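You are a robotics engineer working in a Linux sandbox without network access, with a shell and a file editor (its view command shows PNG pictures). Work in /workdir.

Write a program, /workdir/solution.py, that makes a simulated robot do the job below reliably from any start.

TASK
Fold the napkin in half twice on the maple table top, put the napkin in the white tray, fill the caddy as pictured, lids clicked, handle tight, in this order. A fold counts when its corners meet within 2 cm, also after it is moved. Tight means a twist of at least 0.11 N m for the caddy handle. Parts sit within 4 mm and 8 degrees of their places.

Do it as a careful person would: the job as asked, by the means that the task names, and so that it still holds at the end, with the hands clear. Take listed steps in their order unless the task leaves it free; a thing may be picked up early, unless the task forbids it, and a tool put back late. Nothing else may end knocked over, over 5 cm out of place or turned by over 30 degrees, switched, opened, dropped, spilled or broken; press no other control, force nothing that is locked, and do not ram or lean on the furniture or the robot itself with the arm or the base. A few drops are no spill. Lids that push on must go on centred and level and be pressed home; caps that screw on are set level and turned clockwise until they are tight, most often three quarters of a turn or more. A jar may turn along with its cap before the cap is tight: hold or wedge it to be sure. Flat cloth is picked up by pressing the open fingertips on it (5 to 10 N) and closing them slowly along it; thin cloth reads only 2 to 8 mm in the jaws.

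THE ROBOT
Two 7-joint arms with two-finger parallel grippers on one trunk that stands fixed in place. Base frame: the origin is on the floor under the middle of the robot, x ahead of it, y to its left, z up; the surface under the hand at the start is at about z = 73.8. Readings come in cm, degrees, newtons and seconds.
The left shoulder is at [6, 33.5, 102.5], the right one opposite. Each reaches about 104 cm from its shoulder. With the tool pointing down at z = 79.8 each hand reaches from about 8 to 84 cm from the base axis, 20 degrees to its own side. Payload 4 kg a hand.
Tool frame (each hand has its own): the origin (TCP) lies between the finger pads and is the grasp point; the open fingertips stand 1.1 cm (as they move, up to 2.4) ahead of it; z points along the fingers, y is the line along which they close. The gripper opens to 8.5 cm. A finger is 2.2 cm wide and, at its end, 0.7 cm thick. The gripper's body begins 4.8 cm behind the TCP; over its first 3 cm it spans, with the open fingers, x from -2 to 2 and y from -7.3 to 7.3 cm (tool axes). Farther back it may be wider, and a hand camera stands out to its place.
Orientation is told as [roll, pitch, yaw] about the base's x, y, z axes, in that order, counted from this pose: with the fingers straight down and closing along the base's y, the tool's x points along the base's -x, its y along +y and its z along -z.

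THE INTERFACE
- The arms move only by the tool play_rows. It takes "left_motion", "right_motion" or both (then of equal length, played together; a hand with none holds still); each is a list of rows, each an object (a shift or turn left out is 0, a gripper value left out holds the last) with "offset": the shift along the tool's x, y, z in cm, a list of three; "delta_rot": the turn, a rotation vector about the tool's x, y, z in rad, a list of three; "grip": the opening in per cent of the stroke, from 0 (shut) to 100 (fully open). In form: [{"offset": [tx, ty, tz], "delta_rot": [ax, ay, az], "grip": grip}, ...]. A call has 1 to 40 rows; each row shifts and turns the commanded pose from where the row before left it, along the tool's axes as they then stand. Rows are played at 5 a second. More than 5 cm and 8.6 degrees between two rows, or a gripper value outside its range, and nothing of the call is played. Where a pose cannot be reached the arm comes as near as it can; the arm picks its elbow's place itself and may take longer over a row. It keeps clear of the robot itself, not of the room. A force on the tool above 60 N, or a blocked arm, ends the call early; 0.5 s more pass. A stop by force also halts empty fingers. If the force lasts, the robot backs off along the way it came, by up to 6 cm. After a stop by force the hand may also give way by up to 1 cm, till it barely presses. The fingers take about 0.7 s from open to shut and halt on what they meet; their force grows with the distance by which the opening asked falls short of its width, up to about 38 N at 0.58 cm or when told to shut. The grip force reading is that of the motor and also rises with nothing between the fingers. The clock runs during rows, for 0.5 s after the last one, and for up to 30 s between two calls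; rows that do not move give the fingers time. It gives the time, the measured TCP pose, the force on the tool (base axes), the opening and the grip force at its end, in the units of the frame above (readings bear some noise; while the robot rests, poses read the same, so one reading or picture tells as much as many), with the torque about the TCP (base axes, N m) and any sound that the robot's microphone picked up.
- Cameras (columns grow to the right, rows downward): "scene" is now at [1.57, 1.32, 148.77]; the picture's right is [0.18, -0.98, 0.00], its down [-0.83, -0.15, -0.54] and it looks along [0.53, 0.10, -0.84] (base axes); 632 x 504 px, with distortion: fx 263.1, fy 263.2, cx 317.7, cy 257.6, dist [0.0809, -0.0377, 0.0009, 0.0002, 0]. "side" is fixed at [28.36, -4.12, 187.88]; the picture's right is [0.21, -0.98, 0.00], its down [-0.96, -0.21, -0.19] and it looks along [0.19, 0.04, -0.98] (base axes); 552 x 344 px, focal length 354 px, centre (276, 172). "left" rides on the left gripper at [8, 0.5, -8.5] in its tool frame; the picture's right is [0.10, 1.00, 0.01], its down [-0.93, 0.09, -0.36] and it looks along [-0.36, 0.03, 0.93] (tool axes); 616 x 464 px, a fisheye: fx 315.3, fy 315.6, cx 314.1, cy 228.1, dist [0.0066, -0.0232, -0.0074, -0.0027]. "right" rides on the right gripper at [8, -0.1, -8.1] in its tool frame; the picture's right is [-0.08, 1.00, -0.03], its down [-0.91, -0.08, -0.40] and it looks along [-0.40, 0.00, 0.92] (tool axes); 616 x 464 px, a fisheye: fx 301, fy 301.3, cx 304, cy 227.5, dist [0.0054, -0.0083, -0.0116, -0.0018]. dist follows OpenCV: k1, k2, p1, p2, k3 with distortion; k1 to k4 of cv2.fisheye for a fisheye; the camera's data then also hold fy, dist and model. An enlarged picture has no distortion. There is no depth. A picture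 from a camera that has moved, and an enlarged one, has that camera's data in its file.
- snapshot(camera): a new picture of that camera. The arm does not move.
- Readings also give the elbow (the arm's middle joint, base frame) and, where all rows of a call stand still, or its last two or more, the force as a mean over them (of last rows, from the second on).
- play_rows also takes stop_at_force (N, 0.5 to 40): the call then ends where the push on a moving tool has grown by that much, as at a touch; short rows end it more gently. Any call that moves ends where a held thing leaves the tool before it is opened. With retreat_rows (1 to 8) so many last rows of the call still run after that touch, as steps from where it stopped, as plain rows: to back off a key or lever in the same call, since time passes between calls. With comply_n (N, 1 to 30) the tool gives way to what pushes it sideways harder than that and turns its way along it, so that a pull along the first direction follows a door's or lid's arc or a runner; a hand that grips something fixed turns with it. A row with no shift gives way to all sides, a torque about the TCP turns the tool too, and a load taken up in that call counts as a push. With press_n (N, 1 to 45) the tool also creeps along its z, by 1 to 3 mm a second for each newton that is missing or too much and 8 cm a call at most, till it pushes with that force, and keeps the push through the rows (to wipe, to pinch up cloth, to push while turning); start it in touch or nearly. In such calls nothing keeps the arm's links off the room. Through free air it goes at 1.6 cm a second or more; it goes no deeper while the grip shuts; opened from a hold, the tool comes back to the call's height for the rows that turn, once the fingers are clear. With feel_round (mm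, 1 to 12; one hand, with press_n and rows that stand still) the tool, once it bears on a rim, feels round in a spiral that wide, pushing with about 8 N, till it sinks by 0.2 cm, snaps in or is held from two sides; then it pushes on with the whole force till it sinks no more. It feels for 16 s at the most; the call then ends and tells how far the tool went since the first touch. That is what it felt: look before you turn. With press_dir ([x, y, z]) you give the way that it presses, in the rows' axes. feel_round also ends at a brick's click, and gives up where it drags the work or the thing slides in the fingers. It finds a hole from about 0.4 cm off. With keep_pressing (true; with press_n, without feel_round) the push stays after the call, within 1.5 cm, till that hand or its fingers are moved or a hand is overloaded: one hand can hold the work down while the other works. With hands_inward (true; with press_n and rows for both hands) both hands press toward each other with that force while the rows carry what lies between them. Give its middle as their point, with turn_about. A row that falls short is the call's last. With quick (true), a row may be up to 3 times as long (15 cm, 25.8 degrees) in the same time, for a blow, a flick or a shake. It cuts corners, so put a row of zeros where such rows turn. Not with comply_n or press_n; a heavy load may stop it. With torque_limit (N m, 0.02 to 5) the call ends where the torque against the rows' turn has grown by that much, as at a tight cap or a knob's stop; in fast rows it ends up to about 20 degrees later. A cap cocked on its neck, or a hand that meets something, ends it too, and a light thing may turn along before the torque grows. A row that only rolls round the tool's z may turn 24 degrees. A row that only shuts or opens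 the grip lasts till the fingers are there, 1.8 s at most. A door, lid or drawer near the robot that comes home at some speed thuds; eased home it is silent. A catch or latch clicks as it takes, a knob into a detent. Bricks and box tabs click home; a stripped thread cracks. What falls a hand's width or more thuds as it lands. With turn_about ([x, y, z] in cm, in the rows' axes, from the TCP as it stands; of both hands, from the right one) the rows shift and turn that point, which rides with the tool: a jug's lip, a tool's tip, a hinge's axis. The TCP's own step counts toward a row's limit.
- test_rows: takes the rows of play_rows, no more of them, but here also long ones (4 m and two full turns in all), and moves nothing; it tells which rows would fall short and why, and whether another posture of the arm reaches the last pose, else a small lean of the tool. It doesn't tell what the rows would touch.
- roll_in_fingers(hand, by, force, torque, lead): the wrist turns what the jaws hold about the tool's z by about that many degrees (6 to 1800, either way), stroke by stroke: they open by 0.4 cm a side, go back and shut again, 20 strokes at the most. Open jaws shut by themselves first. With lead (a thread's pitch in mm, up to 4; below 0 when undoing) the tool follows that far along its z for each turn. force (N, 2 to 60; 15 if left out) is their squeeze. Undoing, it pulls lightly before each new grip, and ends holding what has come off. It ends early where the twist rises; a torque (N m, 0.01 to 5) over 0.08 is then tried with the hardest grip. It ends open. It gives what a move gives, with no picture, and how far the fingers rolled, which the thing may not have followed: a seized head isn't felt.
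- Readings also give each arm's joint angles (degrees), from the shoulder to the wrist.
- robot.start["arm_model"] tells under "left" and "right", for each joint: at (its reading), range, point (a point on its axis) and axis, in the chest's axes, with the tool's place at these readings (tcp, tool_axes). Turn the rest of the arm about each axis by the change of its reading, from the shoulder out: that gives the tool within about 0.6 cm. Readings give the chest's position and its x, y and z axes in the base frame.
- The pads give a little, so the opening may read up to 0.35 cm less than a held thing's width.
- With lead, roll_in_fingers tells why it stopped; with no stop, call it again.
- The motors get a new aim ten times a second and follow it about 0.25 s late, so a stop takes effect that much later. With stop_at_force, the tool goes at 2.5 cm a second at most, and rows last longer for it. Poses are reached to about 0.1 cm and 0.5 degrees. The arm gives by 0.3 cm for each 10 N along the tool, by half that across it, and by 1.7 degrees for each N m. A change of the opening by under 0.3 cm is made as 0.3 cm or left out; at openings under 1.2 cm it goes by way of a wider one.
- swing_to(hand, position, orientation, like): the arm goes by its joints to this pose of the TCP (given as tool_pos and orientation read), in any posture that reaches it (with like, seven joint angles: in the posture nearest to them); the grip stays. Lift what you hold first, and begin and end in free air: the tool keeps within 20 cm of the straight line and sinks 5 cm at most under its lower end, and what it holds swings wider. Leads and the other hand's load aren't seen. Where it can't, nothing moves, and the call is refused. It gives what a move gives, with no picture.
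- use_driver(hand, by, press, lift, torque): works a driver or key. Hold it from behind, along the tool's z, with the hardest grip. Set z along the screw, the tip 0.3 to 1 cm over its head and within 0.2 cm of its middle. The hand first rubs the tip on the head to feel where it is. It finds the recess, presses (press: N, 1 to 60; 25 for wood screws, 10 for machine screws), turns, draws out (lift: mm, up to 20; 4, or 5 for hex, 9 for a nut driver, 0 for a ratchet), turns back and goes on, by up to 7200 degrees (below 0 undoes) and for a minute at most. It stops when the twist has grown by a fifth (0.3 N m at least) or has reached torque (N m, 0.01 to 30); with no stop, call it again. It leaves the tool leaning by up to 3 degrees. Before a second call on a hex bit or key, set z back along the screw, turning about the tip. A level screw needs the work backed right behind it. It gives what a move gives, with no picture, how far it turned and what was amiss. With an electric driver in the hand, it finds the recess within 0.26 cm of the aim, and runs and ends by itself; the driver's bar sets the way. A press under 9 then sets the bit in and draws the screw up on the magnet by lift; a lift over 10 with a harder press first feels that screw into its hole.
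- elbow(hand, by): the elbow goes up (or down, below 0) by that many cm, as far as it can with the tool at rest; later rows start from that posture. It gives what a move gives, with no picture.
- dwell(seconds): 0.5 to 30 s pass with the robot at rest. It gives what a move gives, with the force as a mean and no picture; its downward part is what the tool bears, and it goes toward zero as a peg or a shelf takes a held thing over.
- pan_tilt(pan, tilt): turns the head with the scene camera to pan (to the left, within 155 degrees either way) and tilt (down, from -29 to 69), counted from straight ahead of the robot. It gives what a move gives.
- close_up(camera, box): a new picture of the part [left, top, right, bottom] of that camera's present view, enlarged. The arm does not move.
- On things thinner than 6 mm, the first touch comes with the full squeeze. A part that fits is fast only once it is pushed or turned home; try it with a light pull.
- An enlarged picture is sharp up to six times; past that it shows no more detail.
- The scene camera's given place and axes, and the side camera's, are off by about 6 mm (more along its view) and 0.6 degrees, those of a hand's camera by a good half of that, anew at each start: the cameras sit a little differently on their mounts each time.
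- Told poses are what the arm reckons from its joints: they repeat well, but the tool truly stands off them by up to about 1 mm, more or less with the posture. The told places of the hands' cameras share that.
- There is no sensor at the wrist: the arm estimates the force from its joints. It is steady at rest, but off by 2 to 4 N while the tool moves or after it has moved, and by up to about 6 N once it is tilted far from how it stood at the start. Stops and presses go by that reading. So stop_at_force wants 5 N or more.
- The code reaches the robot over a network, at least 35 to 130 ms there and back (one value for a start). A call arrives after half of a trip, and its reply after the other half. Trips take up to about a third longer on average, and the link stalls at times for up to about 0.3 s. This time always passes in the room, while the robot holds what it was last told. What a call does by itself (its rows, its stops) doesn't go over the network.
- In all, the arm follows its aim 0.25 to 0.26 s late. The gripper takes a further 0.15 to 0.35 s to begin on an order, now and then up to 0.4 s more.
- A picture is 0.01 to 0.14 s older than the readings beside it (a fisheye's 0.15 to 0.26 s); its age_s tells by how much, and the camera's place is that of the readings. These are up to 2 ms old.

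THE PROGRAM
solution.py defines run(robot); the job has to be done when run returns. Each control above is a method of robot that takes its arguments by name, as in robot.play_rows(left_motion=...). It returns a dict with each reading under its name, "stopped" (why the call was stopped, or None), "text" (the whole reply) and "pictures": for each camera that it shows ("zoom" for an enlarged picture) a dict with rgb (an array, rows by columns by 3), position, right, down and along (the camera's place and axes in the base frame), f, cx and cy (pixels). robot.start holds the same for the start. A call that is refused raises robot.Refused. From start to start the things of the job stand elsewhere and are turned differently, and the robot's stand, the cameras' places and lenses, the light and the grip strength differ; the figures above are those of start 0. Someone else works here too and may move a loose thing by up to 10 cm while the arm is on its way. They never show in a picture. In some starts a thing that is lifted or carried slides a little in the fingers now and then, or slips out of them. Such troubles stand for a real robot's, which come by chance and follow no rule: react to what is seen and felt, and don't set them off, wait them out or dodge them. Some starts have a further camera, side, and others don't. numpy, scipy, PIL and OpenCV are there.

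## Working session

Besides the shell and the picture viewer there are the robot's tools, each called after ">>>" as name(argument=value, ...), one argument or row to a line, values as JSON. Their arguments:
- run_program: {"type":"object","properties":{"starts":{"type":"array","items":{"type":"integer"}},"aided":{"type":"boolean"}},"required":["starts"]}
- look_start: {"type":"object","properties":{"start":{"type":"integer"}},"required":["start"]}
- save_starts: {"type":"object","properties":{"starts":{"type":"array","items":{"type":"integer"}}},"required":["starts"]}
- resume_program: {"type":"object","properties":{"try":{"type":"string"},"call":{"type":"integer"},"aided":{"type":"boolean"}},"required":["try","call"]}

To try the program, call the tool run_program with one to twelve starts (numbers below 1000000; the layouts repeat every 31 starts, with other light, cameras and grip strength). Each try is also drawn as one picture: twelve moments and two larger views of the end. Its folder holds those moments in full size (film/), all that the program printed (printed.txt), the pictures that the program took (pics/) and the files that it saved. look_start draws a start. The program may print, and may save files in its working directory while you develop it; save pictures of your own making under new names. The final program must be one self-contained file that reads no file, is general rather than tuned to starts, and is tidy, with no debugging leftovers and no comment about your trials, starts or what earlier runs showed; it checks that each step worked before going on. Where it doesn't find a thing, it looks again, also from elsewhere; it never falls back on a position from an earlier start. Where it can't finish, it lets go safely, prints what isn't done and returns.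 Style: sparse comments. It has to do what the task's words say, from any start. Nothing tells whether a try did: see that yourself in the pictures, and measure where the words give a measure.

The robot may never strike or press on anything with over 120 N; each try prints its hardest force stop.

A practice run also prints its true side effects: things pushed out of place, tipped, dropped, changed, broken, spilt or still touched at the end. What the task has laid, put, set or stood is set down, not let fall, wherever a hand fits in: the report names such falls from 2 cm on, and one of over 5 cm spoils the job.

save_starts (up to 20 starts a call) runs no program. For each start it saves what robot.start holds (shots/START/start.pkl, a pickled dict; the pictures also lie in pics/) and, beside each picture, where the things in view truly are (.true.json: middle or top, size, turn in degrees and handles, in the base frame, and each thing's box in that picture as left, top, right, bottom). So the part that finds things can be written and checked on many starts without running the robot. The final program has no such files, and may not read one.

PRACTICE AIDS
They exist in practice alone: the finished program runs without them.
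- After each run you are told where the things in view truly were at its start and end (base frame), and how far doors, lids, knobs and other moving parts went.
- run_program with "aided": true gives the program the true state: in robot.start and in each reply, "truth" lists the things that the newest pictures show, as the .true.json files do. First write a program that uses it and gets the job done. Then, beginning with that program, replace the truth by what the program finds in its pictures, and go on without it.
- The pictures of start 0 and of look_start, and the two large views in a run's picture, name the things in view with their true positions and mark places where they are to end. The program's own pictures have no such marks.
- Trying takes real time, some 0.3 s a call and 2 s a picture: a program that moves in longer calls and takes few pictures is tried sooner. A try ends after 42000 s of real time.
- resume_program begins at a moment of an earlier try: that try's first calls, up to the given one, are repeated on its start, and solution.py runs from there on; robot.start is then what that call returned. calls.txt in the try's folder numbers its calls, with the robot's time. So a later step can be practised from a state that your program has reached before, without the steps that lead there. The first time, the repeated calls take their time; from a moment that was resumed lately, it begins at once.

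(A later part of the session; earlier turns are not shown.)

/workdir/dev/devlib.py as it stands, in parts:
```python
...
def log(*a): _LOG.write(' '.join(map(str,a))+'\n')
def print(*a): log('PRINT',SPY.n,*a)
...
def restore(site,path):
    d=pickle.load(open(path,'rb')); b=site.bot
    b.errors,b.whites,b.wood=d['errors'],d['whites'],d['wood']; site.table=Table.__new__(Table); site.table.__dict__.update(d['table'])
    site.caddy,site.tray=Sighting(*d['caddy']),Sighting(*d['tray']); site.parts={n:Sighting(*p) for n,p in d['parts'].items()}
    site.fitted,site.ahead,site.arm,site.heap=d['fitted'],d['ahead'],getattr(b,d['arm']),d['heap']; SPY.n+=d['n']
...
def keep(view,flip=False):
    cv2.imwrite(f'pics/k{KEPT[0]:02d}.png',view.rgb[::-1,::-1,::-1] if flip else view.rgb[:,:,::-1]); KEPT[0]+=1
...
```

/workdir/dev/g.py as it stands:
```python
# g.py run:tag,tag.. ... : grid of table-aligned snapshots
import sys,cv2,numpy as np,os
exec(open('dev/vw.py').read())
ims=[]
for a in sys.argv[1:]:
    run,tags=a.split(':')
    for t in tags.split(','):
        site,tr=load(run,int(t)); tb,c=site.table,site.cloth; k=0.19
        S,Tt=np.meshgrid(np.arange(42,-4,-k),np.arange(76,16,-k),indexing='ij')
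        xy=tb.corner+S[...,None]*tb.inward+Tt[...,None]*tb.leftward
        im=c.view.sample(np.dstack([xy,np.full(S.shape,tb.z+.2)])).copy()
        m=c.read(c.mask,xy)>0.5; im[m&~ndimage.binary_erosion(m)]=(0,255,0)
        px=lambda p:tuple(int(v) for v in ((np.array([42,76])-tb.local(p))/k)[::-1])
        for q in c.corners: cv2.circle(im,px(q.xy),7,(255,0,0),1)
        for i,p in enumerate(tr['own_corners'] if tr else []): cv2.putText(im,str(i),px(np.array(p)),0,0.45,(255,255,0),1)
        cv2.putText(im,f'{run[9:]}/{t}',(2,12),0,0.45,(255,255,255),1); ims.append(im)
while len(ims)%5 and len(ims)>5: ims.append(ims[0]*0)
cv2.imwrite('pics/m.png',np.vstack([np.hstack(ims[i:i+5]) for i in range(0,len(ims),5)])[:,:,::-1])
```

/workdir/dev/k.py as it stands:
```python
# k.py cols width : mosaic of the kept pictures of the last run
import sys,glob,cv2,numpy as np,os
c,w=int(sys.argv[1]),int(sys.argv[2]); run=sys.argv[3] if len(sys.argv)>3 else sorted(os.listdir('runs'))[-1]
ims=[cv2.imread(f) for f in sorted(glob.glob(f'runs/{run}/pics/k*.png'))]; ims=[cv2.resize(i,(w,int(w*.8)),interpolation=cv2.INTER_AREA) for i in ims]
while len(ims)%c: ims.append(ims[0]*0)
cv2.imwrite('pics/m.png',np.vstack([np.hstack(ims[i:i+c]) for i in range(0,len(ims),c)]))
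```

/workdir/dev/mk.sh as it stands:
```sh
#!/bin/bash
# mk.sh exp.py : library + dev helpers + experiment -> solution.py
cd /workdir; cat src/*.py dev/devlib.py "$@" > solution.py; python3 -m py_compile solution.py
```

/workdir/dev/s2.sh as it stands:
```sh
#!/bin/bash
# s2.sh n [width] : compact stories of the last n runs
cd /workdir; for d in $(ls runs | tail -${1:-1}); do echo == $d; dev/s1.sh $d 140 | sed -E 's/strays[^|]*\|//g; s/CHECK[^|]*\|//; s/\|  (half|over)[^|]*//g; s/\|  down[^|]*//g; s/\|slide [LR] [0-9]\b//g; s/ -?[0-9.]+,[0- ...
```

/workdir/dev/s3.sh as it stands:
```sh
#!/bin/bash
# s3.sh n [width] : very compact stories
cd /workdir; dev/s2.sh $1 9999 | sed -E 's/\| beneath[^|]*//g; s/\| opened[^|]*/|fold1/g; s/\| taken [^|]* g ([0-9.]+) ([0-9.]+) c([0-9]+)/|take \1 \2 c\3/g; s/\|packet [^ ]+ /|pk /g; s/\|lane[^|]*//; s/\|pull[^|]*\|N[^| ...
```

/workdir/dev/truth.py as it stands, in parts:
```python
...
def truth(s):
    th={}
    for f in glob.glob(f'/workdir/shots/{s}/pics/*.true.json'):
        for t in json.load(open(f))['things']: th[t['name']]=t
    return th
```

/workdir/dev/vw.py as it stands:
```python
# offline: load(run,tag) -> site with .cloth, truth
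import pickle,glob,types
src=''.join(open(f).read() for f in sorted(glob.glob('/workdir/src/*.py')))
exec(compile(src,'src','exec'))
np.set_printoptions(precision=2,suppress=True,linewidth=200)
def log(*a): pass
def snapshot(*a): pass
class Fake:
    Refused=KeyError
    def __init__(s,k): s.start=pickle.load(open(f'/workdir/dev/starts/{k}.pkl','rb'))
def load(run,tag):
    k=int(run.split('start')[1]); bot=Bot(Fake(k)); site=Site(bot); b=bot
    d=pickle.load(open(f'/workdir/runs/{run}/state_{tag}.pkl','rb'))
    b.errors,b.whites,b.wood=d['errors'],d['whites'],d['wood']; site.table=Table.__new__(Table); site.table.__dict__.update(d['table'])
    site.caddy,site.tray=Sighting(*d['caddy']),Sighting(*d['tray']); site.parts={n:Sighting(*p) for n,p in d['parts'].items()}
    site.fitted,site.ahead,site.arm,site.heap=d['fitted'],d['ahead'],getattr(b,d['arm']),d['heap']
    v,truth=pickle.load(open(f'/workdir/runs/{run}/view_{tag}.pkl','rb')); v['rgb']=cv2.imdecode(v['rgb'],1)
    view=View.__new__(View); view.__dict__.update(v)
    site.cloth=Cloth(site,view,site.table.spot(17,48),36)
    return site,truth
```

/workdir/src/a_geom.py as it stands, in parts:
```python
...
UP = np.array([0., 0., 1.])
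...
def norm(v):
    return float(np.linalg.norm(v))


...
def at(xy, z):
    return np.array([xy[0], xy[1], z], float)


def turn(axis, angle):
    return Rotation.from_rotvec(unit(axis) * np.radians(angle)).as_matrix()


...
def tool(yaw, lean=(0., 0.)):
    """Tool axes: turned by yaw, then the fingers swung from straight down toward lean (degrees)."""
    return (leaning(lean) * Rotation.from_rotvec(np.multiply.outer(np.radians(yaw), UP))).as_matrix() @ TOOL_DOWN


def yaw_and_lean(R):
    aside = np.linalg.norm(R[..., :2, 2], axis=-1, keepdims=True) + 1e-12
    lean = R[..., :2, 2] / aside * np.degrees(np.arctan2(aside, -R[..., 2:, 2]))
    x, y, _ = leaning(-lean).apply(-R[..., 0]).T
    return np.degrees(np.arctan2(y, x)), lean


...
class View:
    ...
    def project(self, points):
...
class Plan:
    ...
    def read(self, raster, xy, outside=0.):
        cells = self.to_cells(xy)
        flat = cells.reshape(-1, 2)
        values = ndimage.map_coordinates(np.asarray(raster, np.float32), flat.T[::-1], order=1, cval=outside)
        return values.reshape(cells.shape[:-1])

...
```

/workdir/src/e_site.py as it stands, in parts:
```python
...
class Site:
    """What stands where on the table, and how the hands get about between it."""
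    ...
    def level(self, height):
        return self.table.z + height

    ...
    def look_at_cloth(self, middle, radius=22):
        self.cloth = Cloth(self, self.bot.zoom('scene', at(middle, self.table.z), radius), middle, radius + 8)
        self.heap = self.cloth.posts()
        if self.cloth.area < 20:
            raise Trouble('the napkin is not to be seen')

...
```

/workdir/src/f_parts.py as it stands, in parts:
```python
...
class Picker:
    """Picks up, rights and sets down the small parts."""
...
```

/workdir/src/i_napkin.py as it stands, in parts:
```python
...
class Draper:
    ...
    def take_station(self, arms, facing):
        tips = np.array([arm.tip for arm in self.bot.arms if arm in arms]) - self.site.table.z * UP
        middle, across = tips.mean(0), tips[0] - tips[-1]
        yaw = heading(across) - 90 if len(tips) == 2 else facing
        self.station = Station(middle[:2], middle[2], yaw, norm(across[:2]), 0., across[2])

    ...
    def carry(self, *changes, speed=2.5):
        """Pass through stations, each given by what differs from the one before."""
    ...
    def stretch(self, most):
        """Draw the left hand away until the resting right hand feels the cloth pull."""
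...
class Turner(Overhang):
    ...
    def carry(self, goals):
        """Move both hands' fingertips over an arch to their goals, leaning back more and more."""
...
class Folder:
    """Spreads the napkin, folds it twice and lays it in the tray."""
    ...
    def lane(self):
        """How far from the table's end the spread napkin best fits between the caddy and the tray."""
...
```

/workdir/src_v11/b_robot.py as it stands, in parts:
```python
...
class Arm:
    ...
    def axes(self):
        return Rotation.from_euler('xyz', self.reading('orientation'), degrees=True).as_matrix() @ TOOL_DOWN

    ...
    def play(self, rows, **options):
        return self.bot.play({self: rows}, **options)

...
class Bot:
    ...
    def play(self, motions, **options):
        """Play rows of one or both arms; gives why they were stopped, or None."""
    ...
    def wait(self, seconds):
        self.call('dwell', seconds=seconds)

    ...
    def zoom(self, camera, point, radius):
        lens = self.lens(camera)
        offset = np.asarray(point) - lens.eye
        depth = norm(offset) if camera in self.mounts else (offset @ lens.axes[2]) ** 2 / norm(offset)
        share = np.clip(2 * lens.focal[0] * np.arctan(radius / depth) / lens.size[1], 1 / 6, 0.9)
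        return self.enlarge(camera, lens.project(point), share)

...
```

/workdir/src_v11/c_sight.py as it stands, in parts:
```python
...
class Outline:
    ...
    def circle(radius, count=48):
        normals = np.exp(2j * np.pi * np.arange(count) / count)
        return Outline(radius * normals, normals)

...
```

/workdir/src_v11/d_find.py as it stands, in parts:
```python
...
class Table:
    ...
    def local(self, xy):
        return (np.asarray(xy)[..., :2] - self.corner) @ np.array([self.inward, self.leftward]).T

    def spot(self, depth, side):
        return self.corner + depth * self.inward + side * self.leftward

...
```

View /workdir/pics/m.png

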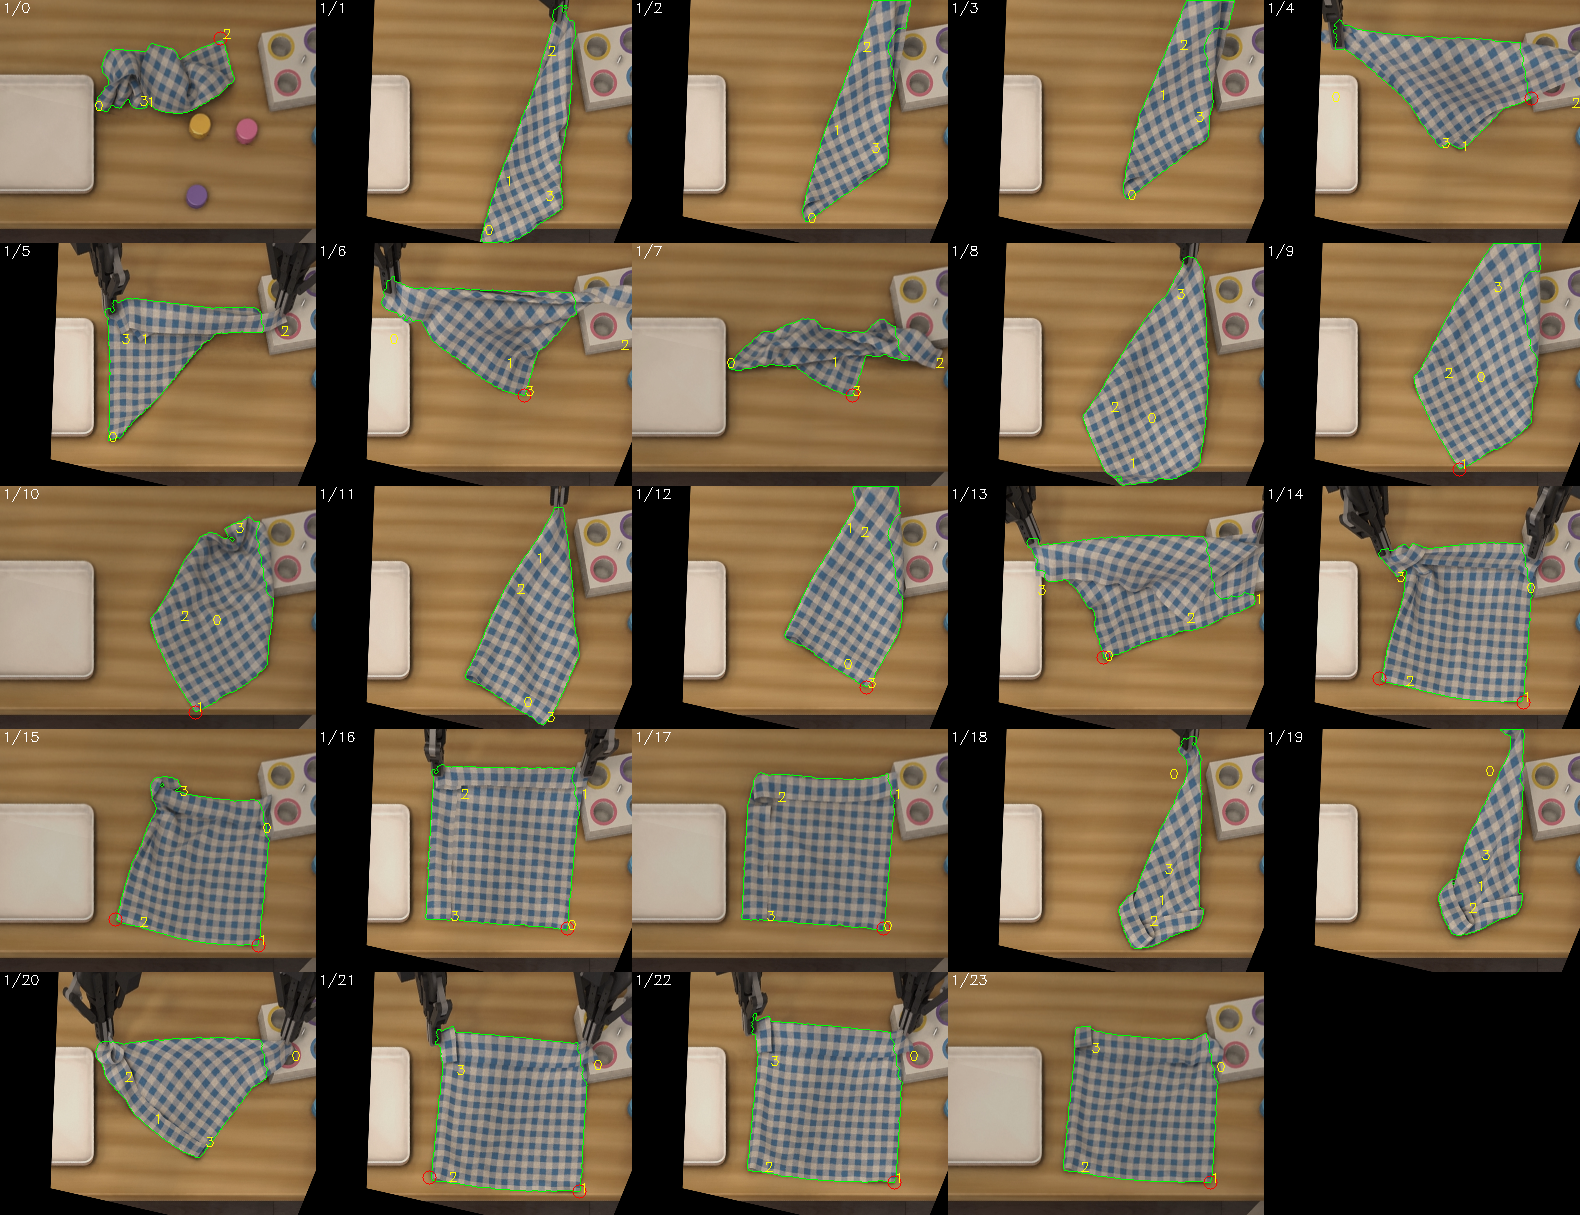

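```bash
cd /workdir; dev/s3.sh 8 2600 | grep -A1 -E '_start19$';  python3 dev/g.py 116_start19:$(seq -s, 0 $(( $(ls runs/116_start19/state* | wc -l) - 1 )))
```

```text
== 116_start19
N0 0.22|Tu L 53 45|To L 49 126|parts 8 311|R0.6 1:.25 2:.28|L0.16 3:.34 4:.32 5:.27 6:.33|L0.2 7:.36|R0.6|str 28.8/3.2 8:.77 9:.75 10:.86|L0.72 11:.47 12:.44 13:.51|L1.08 14:.38|R0.28|str 26.1/3.2 15:.48 16:.54|L0.24|str 31.0/1.6 17:.76 18:.79|L0.16|carried L,1.3,1,R,1.6,1|str 32.0/-0.1 19:.38 20:.36 21:.38|R0.24 22:.38 23:.31|L0.52|str 37.6/1.0 24:.31|R0.56|str 24.6/3.5 25:.73 26:.72 27:.76|NAPKIN FAILED the napkin does not lie folded in the tray|
```

View /workdir/pics/m.png

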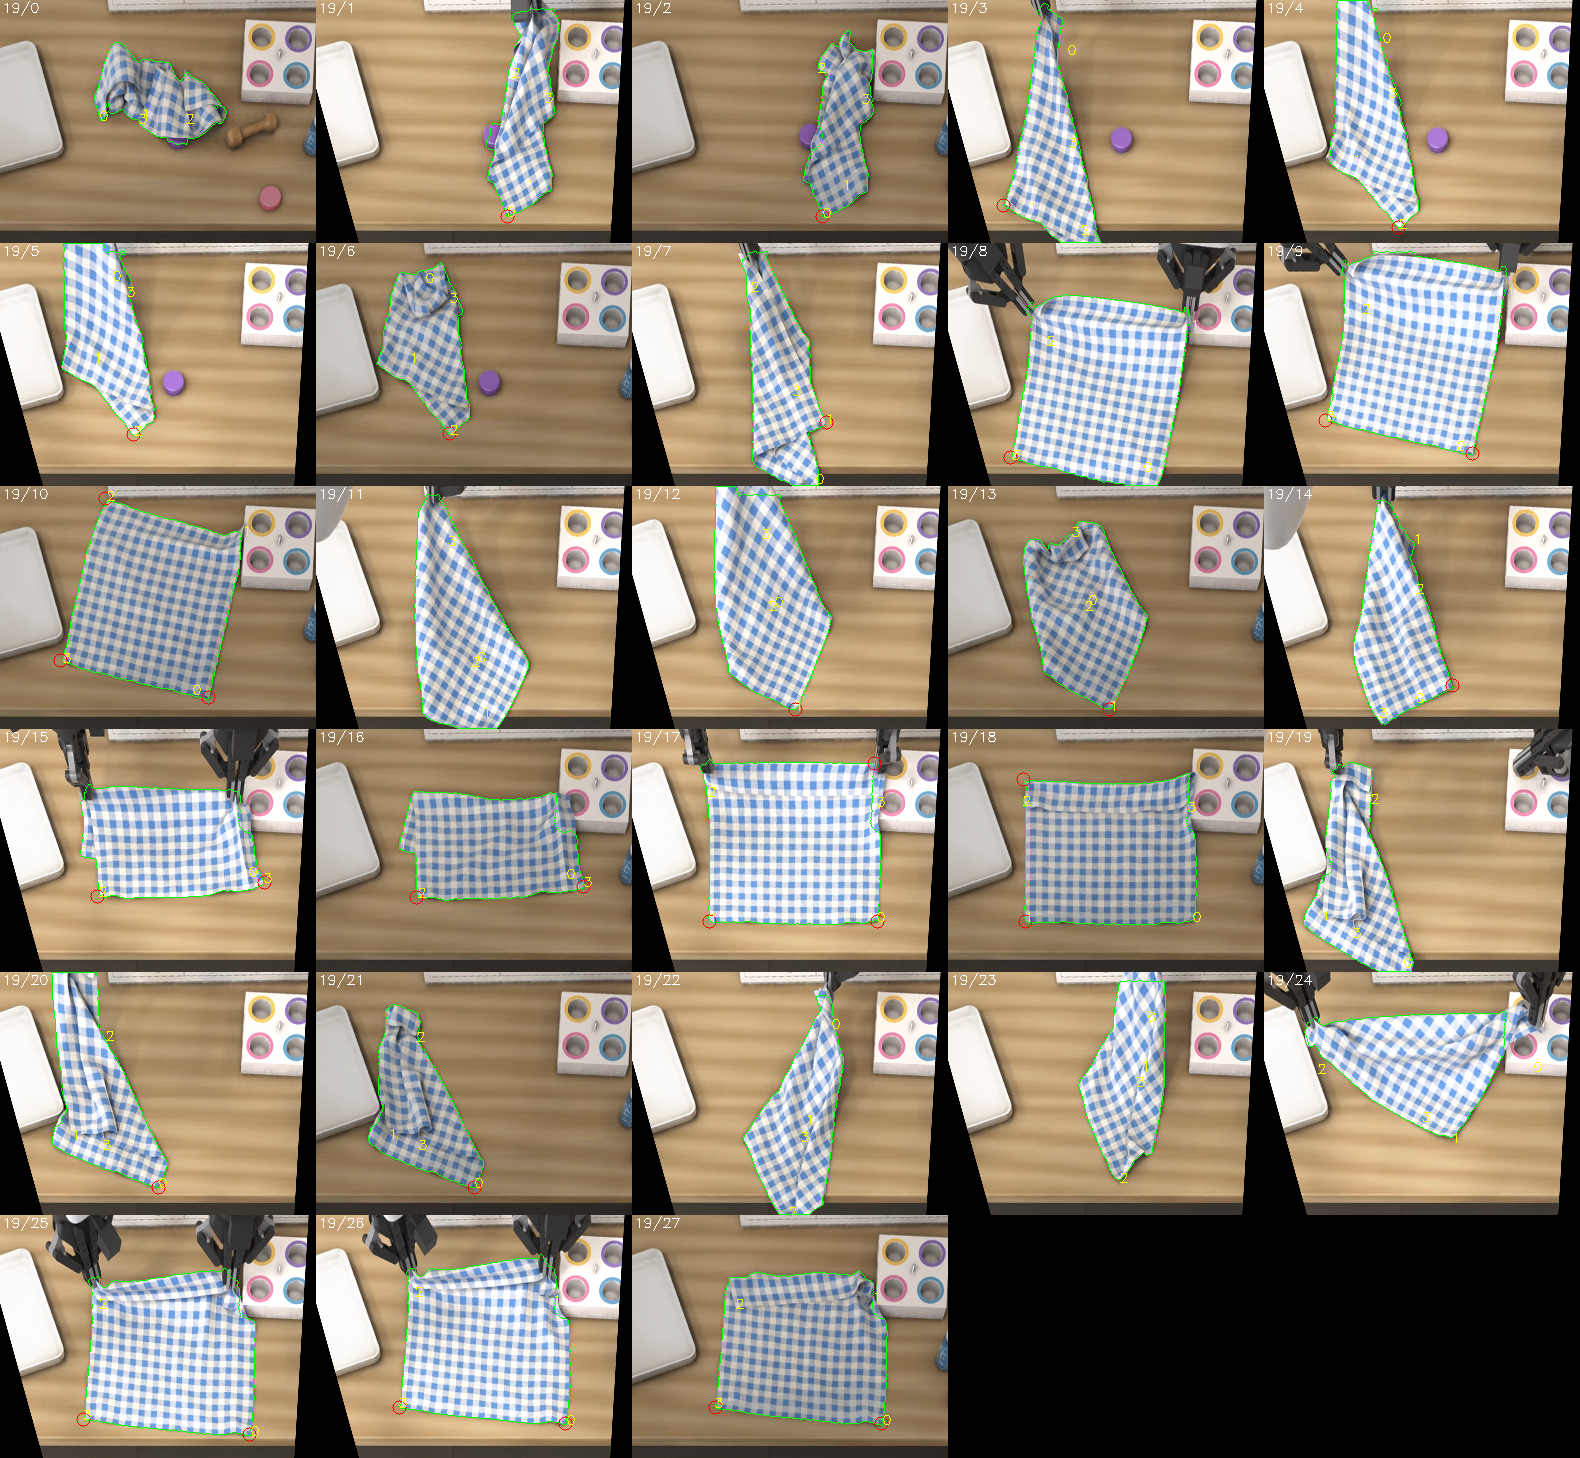

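```bash
cd /workdir && cat > dev/zc.py <<'E'
# zc.py run:tag:corner ... : zoom on a true corner
import sys
exec(open('dev/vw.py').read())
ims=[]
for a in sys.argv[1:]:
    run,t,k=a.split(':'); site,tr=load(run,int(t)); v=site.cloth.view; c=np.array(tr['own_corners']); p=v.project(c[int(k)])
    r=5*v.focal[0]/norm(c[int(k)]-v.eye); M=np.array([[150/r,0,150-p[0]*150/r],[0,150/r,150-p[1]*150/r]])
    im=cv2.warpAffine(v.rgb,M,(300,300),flags=cv2.INTER_CUBIC)
    for q in v.project(c): cv2.circle(im,tuple((M@[*q,1]).astype(int).tolist()),2,(255,0,0),-1)
    ims.append(im); print(a,site.table.local(c).round(1).tolist(),(c[:,2]-site.table.z).round(1),[(site.table.local(q.xy).round(1).tolist(),round(q.score,2)) for q in site.cloth.corners])
while len(ims)%5 and len(ims)>5: ims.append(ims[0]*0)
cv2.imwrite('pics/m.png',np.vstack([np.hstack(ims[i:i+5]) for i in range(0,len(ims),5)])[:,:,::-1])
E
python3 dev/zc.py 116_start19:{10,17,18,26,27}:0
```

```text
116_start19:10:0 [[2.4, 39.3], [32.6, 29.9], [39.2, 55.7], [8.4, 64.1]] [-0.   0.1  0.2 -0. ] [([8.8, 64.4], 0.88), ([39.6, 55.9], 0.85), ([1.9, 36.4], 0.74)]
116_start19:17:0 [[5.4, 29.5], [5.3, 61.4], [29.2, 61.6], [27.3, 29.6]] [ 0.6 -0.   3.2  2.9] [([5.4, 61.3], 0.9), ([35.4, 29.9], 0.72), ([5.4, 29.3], 0.7)]
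116_start19:18:0 [[5.5, 29.5], [5.4, 61.4], [27.4, 61.8], [26.4, 30.5]] [ 0.7 -0.   0.1  2.2] [([5.4, 61.3], 0.92), ([32.5, 61.7], 0.77)]
116_start19:26:0 [[2.2, 28.4], [24.9, 31.1], [26.4, 57.2], [5.4, 60.3]] [-0.   2.9  1.9 -0. ] [([5.5, 60.1], 0.87), ([2.4, 28.5], 0.79)]
116_start19:27:0 [[2.2, 28.4], [25.6, 30.4], [24.3, 56.3], [5.4, 60.3]] [ 0.1  0.9  0.1 -0. ] [([5.5, 60.1], 0.88), ([2.4, 28.5], 0.75)]
```

View /workdir/pics/m.png

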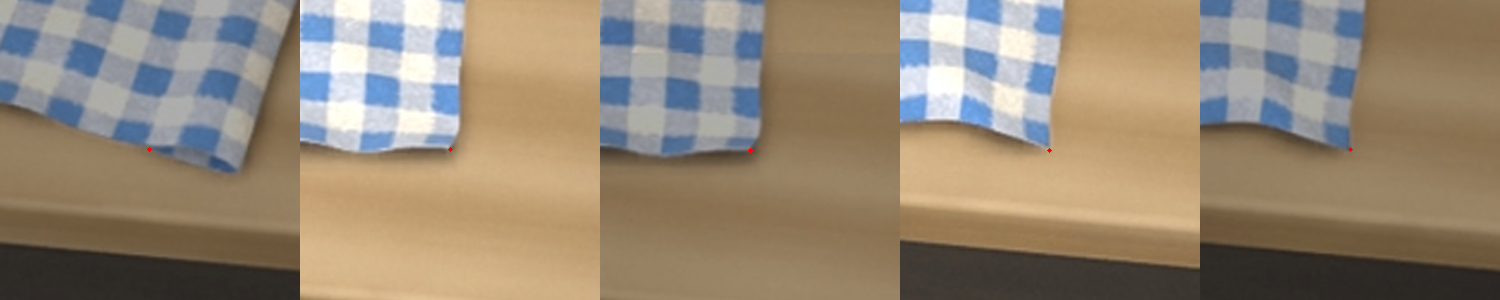

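```bash
cd /workdir && dev/s3.sh 8 2600 | grep -A1 -E '_start22$';  python3 dev/g.py 116_start22:$(seq -s, 0 $(( $(ls runs/116_start22/state* | wc -l) - 1 ))); cat dev/fake.py dev/places.py
```

```text
== 116_start22
N0 0.19|Tu R 31 66|To L 53 270|L0.39 1:.17|R0.23|carried L,0.0,0,R,1.6,1|str 21.1/1.5 2:.19|L0.31|str 28.5/5.9 3:.19 4:.26|L0.36 5:.27 spr 14.5|R0.21|carried L,0.1,0,R,1.7,1|str 27.0/2.2|carried L,0.2,0,R,1.6,2 6:.37|R0.0 7:.37|R0.21|carried L,0.1,0,R,2.5,1|str 23.2/2.9 8:.29|R0.23|carried L,0.1,0,R,1.6,1|str 25.5/1.5 9:.4 10:.43|L0.21 11:.3|R0.21|carried L,0.2,0,R,2.1,2|str 26.5/1.8 12:.74|carried L,0.1,0,R,1.6,2 13:.74|carried L,2.0,0,R,3.3,4 14:.83|L0.21 15:.46 16:.41 17:.47|NAPKIN FAILED the napkin does not lie folded in the tray|
# offline site from the true places: fake(k)
exec(open('/workdir/dev/vw.py').read()); exec(open('/workdir/dev/truth.py').read())
class Fake2:
    Refused=KeyError
    def __init__(s,k): s.start=pickle.load(open(f'/workdir/shots/{k}/start.pkl','rb'))
def fake(k,parts=False):
    T=truth(k); site=Site(Bot(Fake2(k))); t=T['maple table top']; tb=site.table=Table.__new__(Table)
    tb.z=t['top'][2]; tb.yaw=wrap(t['yaw']+90,180); tb.inward,tb.leftward=way(tb.yaw),way(tb.yaw+90)
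    tb.corner=np.array(t['top'][:2])-tb.inward*t['size'][1]/2-tb.leftward*t['size'][0]/2; tb.boards=[]
    g=lambda n:Sighting(np.array((T[n].get('centre') or T[n]['top'])[:2]),T[n].get('yaw',0))
    site.caddy=g('sprinkle caddy'); site.tray=g([n for n in T if 'tray' in n][0])
    site.cloth=types.SimpleNamespace(spots=np.zeros((1,2)))
    site.arm=site.bot.right
    for n in T if parts else ():
        if 'shaker' in n: site.parts['lid' if 'lid' in n else 'shaker',n.split()[0]]=g(n)
        if n=='caddy handle': site.parts[LYING_HANDLE]=g(n)
    return site,Folder(Picker(site)),T
exec(open('dev/fake.py').read()); import sys
for k in map(int,sys.argv[1:]):
    site,F,T=fake(k,False); tb=site.table
    print(k,*['%s %s t%d c%d (scoop %d, stretch %.1f)'%(K.__name__,p.arm.name[0],tb.local(p.corner)[1],p.cost(),p.stance().cost,p.arm.stretch(p.stance().pos+4*UP,p.stance().axes)) for K in (Turner,Tower) for p in [F.place_for(K,F.draper)]],'snag',round(p.snags(p.track.poses)) if 0 else '')
```

View /workdir/pics/m.png

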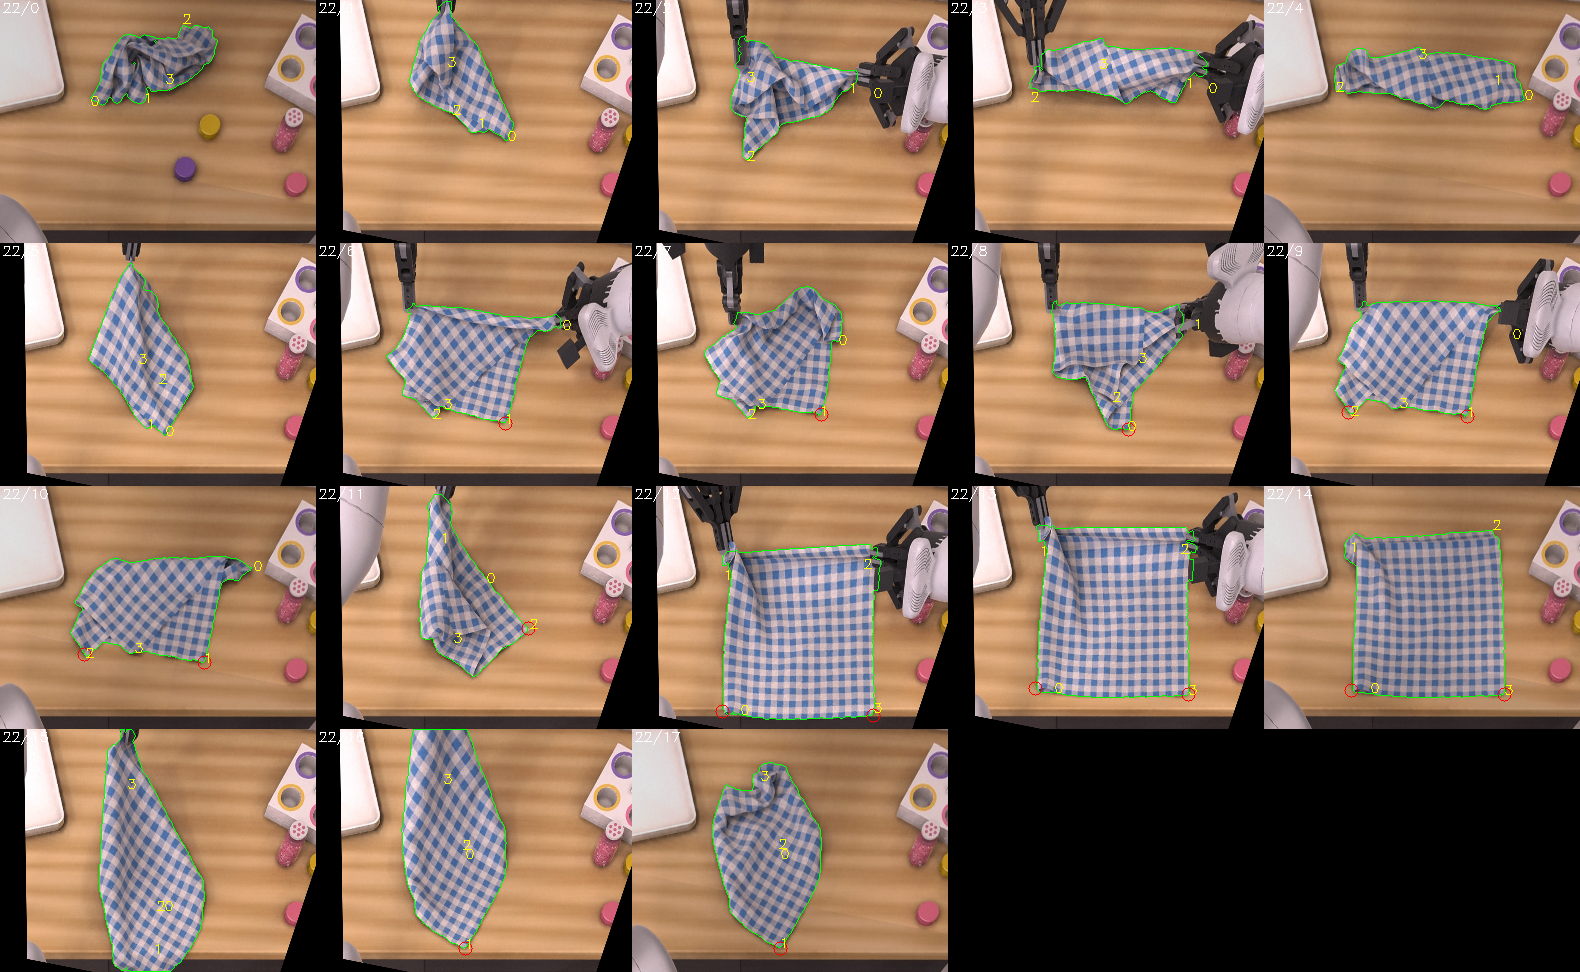

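```bash
cd /workdir && grep -h 'NAP \(13\|9\|14\) ' runs/116_start{22,19,1}/log.txt | cut -c1-30; cat > dev/u7.py <<'E'
@guarded
def run(bot):
    tag={22:13,19:9,1:14}[SPY.k]
    site=Site(bot); restore(site,f'/workdir/runs/116_start{SPY.k}/state_{tag}.pkl'); tb=site.table
    site.look_at_cloth(tb.spot(17,44)); F=Folder(Picker(site)); d=F.draper; lane=F.lane()
    d.take_station(bot.arms,None); d.held={a:turn(UP,-d.station.yaw)@tool(yaw_and_lean(a.axes)[0]) for a in bot.arms}; base=dict(d.held)
    def width(tag):
        v=bot.zoom('scene',at(d.station.xy,site.level(18)),24); keep(v)
        c=np.array(SPY.truth['napkin']['own_corners']); c=c[np.argsort(c[:,2])]
        log(tag,'width %.1f'%norm(c[0]-c[1]),' '.join('%.1f,%.1f,%.1f'%(*(tb.local(p)-tb.local(d.station.xy)),p[2]-tb.z) for p in c),bot.left.gap,bot.right.gap,bot.left.joints[6],bot.right.joints[6])
        return norm(c[0]-c[1])>31
    d.carry(dict(height=20,xy=tb.spot(20,lane),pitch=0),dict(height=35,xy=tb.spot(5,lane))); width('hung')
    arm=bot.right if SPY.k==19 else bot.left
    for a in (45,90,135,0):
        d.held[arm]=turn(UP,arm.side*a)@base[arm]
        try: d.carry(dict())
        except Trouble as t: log(t)
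        width(f'yaw {a}')
    def shake(v,n):
        v=np.array([tb.inward,tb.leftward]).T@v[:2] if len(v)==2 else v
        v=at(v,0) if len(v)==2 else np.array(v,float)
        bot.play({a:[{'offset':(a.axes.T@v*s).tolist()} for s in n]+[{}]*3 for a in bot.arms},quick=True)
    if not width('back'):
        shake((0,5),[1,-2,2,-2,2,-1])
        if not width('sideways'):
            shake((5,0),[1,-2,2,-2,2,-1])
            if not width('to and fro'):
                shake((0,0,10),[1,-1,1,-1,1,-1]); width('up and down')
E
dev/mk.sh dev/u7.py
```

```text
NAP 9 call 177 0.4
NAP 13 call 215 0.74
NAP 14 call 229 0.83
NAP 9 call 128 0.75
NAP 13 call 166 0.51
NAP 14 call 174 0.38
NAP 9 call 140 0.47
NAP 13 call 178 0.34
NAP 14 call 196 0.61
```

>>> resume_program(
  try="116_start19",
  call=128,
  aided=true,
)

```text
start 19: the program ran to its end; ended at 308 s after 19 calls; force stops 0; side effects: ws napkin is still touched; picture: runs/117_start19/film.png
truly, at the start (base frame, cm): napkin middle [70.9, 3.8, 75.0], its own corners [[67.7, 14.3, 73.1], [67.5, 6.3, 73.1], [66.0, -1.9, 76.1], [66.6, 7.0, 73.1]], 22% lying open; maple table top top [84.7, 39.8, 73.1], turned -94.0 degrees; tray top [69.4, 33.7, 73.5], turned -78.0 degrees; sprinkle caddy middle [75.4, -19.9, 74.9], turned -97.0 degrees; pink sprinkle shaker middle [70.1, -40.0, 76.1], turned 92.0 degrees; blue sprinkle shaker middle [60.2, -25.9, 76.1], turned -126.0 degrees; yellow sprinkle shaker middle [82.4, -38.8, 76.1], turned -117.0 degrees; purple sprinkle shaker middle [66.1, -35.7, 76.1], turned -124.0 degrees; pink shaker lid middle [50.4, -16.9, 73.8], turned 169.0 degrees; blue shaker lid middle [56.4, -34.6, 73.8], turned 111.0 degrees; yellow shaker lid middle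 [75.4, -30.2, 73.8], turned 133.0 degrees; purple shaker lid middle [63.3, -0.3, 73.8], turned 169.0 degrees; caddy handle middle [62.9, -14.0, 74.5], turned -71.0 degrees; white tray middle [69.4, 33.7, 74.1], turned -78.0 degrees
truly, at the end (base frame, cm): napkin middle [51.1, 2.0, 96.5], its own corners [[50.4, -12.1, 81.2], [52.5, -12.1, 106.8], [51.5, 15.6, 108.8], [54.8, 16.1, 80.9]], 11% lying open; maple table top top [84.7, 39.8, 73.1], turned -94.0 degrees; tray top [69.4, 33.7, 73.5], turned -78.0 degrees; sprinkle caddy middle [75.4, -19.9, 74.9], turned -97.0 degrees; pink sprinkle shaker middle [69.4, -40.9, 76.1], turned 90.0 degrees; blue sprinkle shaker middle [60.2, -25.9, 76.1], turned -126.0 degrees; yellow sprinkle shaker middle [82.4, -38.8, 76.1], turned -117.0 degrees; purple sprinkle shaker middle [66.1, -35.7, 76.1], turned -124.0 degrees; pink shaker lid middle [52.6, -28.0, 73.8], turned 155.0 degrees; blue shaker lid middle [56.4, -34.6, 73.8], turned 111.0 degrees; yellow shaker lid middle [75.4, -30.2, 73.8], turned 133.0 degrees; purple shaker lid middle [61.4, -31.6, 73.8], turned -166.0 degrees; caddy handle middle [74.3, -36.2, 74.4], turned 56.0 degrees; white tray middle [69.4, 33.7, 74.1], turned -78.0 degrees
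```

```bash
cd /workdir && grep -v '^  #' runs/$(ls runs | tail -1)/log.txt | cut -c1-200; python3 dev/k.py 5 310
```

```text
place Turner left 53 21
place Tower left 49 114
hung width 25.7 -1.6,-11.9,7.8 -1.1,13.8,7.9 0.5,-15.1,33.6 -2.1,12.2,35.8 0.2 0.2 -46.9 126.0
yaw 45 width 25.1 2.0,-10.7,7.2 1.3,14.4,7.7 -0.1,-15.2,33.4 -1.8,12.2,35.7 0.2 0.2 -46.5 85.1
yaw 90 width 24.5 4.1,-10.0,7.6 1.6,14.4,7.9 0.4,-14.9,33.4 -1.8,12.3,35.9 0.2 0.2 -46.5 44.0
yaw 135 width 27.6 2.1,-13.9,7.5 1.3,13.7,7.8 0.0,-14.8,33.3 -2.0,12.0,35.6 0.24 0.2 -46.5 2.6
yaw 0 width 26.3 1.0,13.1,7.8 -0.3,-13.1,7.9 0.7,-15.0,33.4 -2.0,12.3,35.7 0.24 0.2 -46.3 126.1
back width 26.0 1.3,13.0,7.8 -0.2,-12.9,8.0 0.7,-15.0,33.4 -2.0,12.3,35.7 0.24 0.2 -46.3 126.1
sideways width 27.1 1.1,13.2,7.9 1.2,-13.8,8.2 0.7,-15.1,33.5 -2.1,12.3,35.7 0.24 0.2 -46.4 125.7
to and fro width 26.9 2.7,12.6,8.0 1.4,-14.2,8.3 0.8,-15.3,33.5 -2.1,12.3,35.7 0.24 0.2 -46.3 125.8
up and down width 28.7 1.1,13.0,7.8 -1.4,-15.5,8.1 0.8,-15.3,33.7 -2.1,12.3,35.7 0.24 0.2 -46.4 128.9
```

View /workdir/pics/m.png

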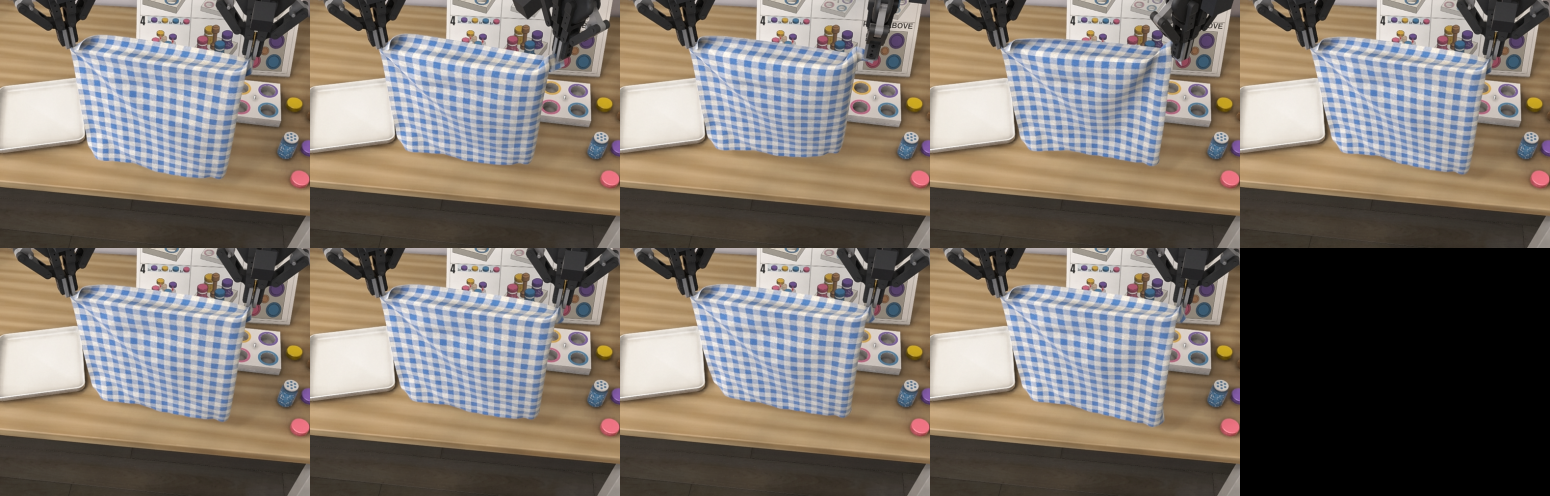

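```bash
cd /workdir && python3 - <<'E'
s=open('dev/u7.py').read()
i=s.index("    d.carry(dict(height=20"); j=s.index("    def shake")
s=s[:i]+"    d.carry(dict(height=20,xy=tb.spot(26,lane),pitch=0),dict(height=38,xy=tb.spot(12,lane)),dict(height=40,xy=tb.spot(5,lane))); d.stretch(32); width('hung')\n"+s[j:s.index("    if not width('back')")]
s+='''    for v,n in (((0,7.4),[1,-2,2,-2,2,-2,2,-1]),((0,14),[1,-1,-1,1,1,-1,-1,1,1,-1]),((0,0,14.5),[1,-1]*4),((7.4,0),[1,-2,2,-2,2,-2,2,-1]),((13,0),[1,-1,-1,1,1,-1,-1,1,1,-1])):
        shake(v,n); bot.wait(1.); width(str(v))
'''
open('dev/u7.py','w').write(s)
E
dev/mk.sh dev/u7.py
```

```text
(no output)
```

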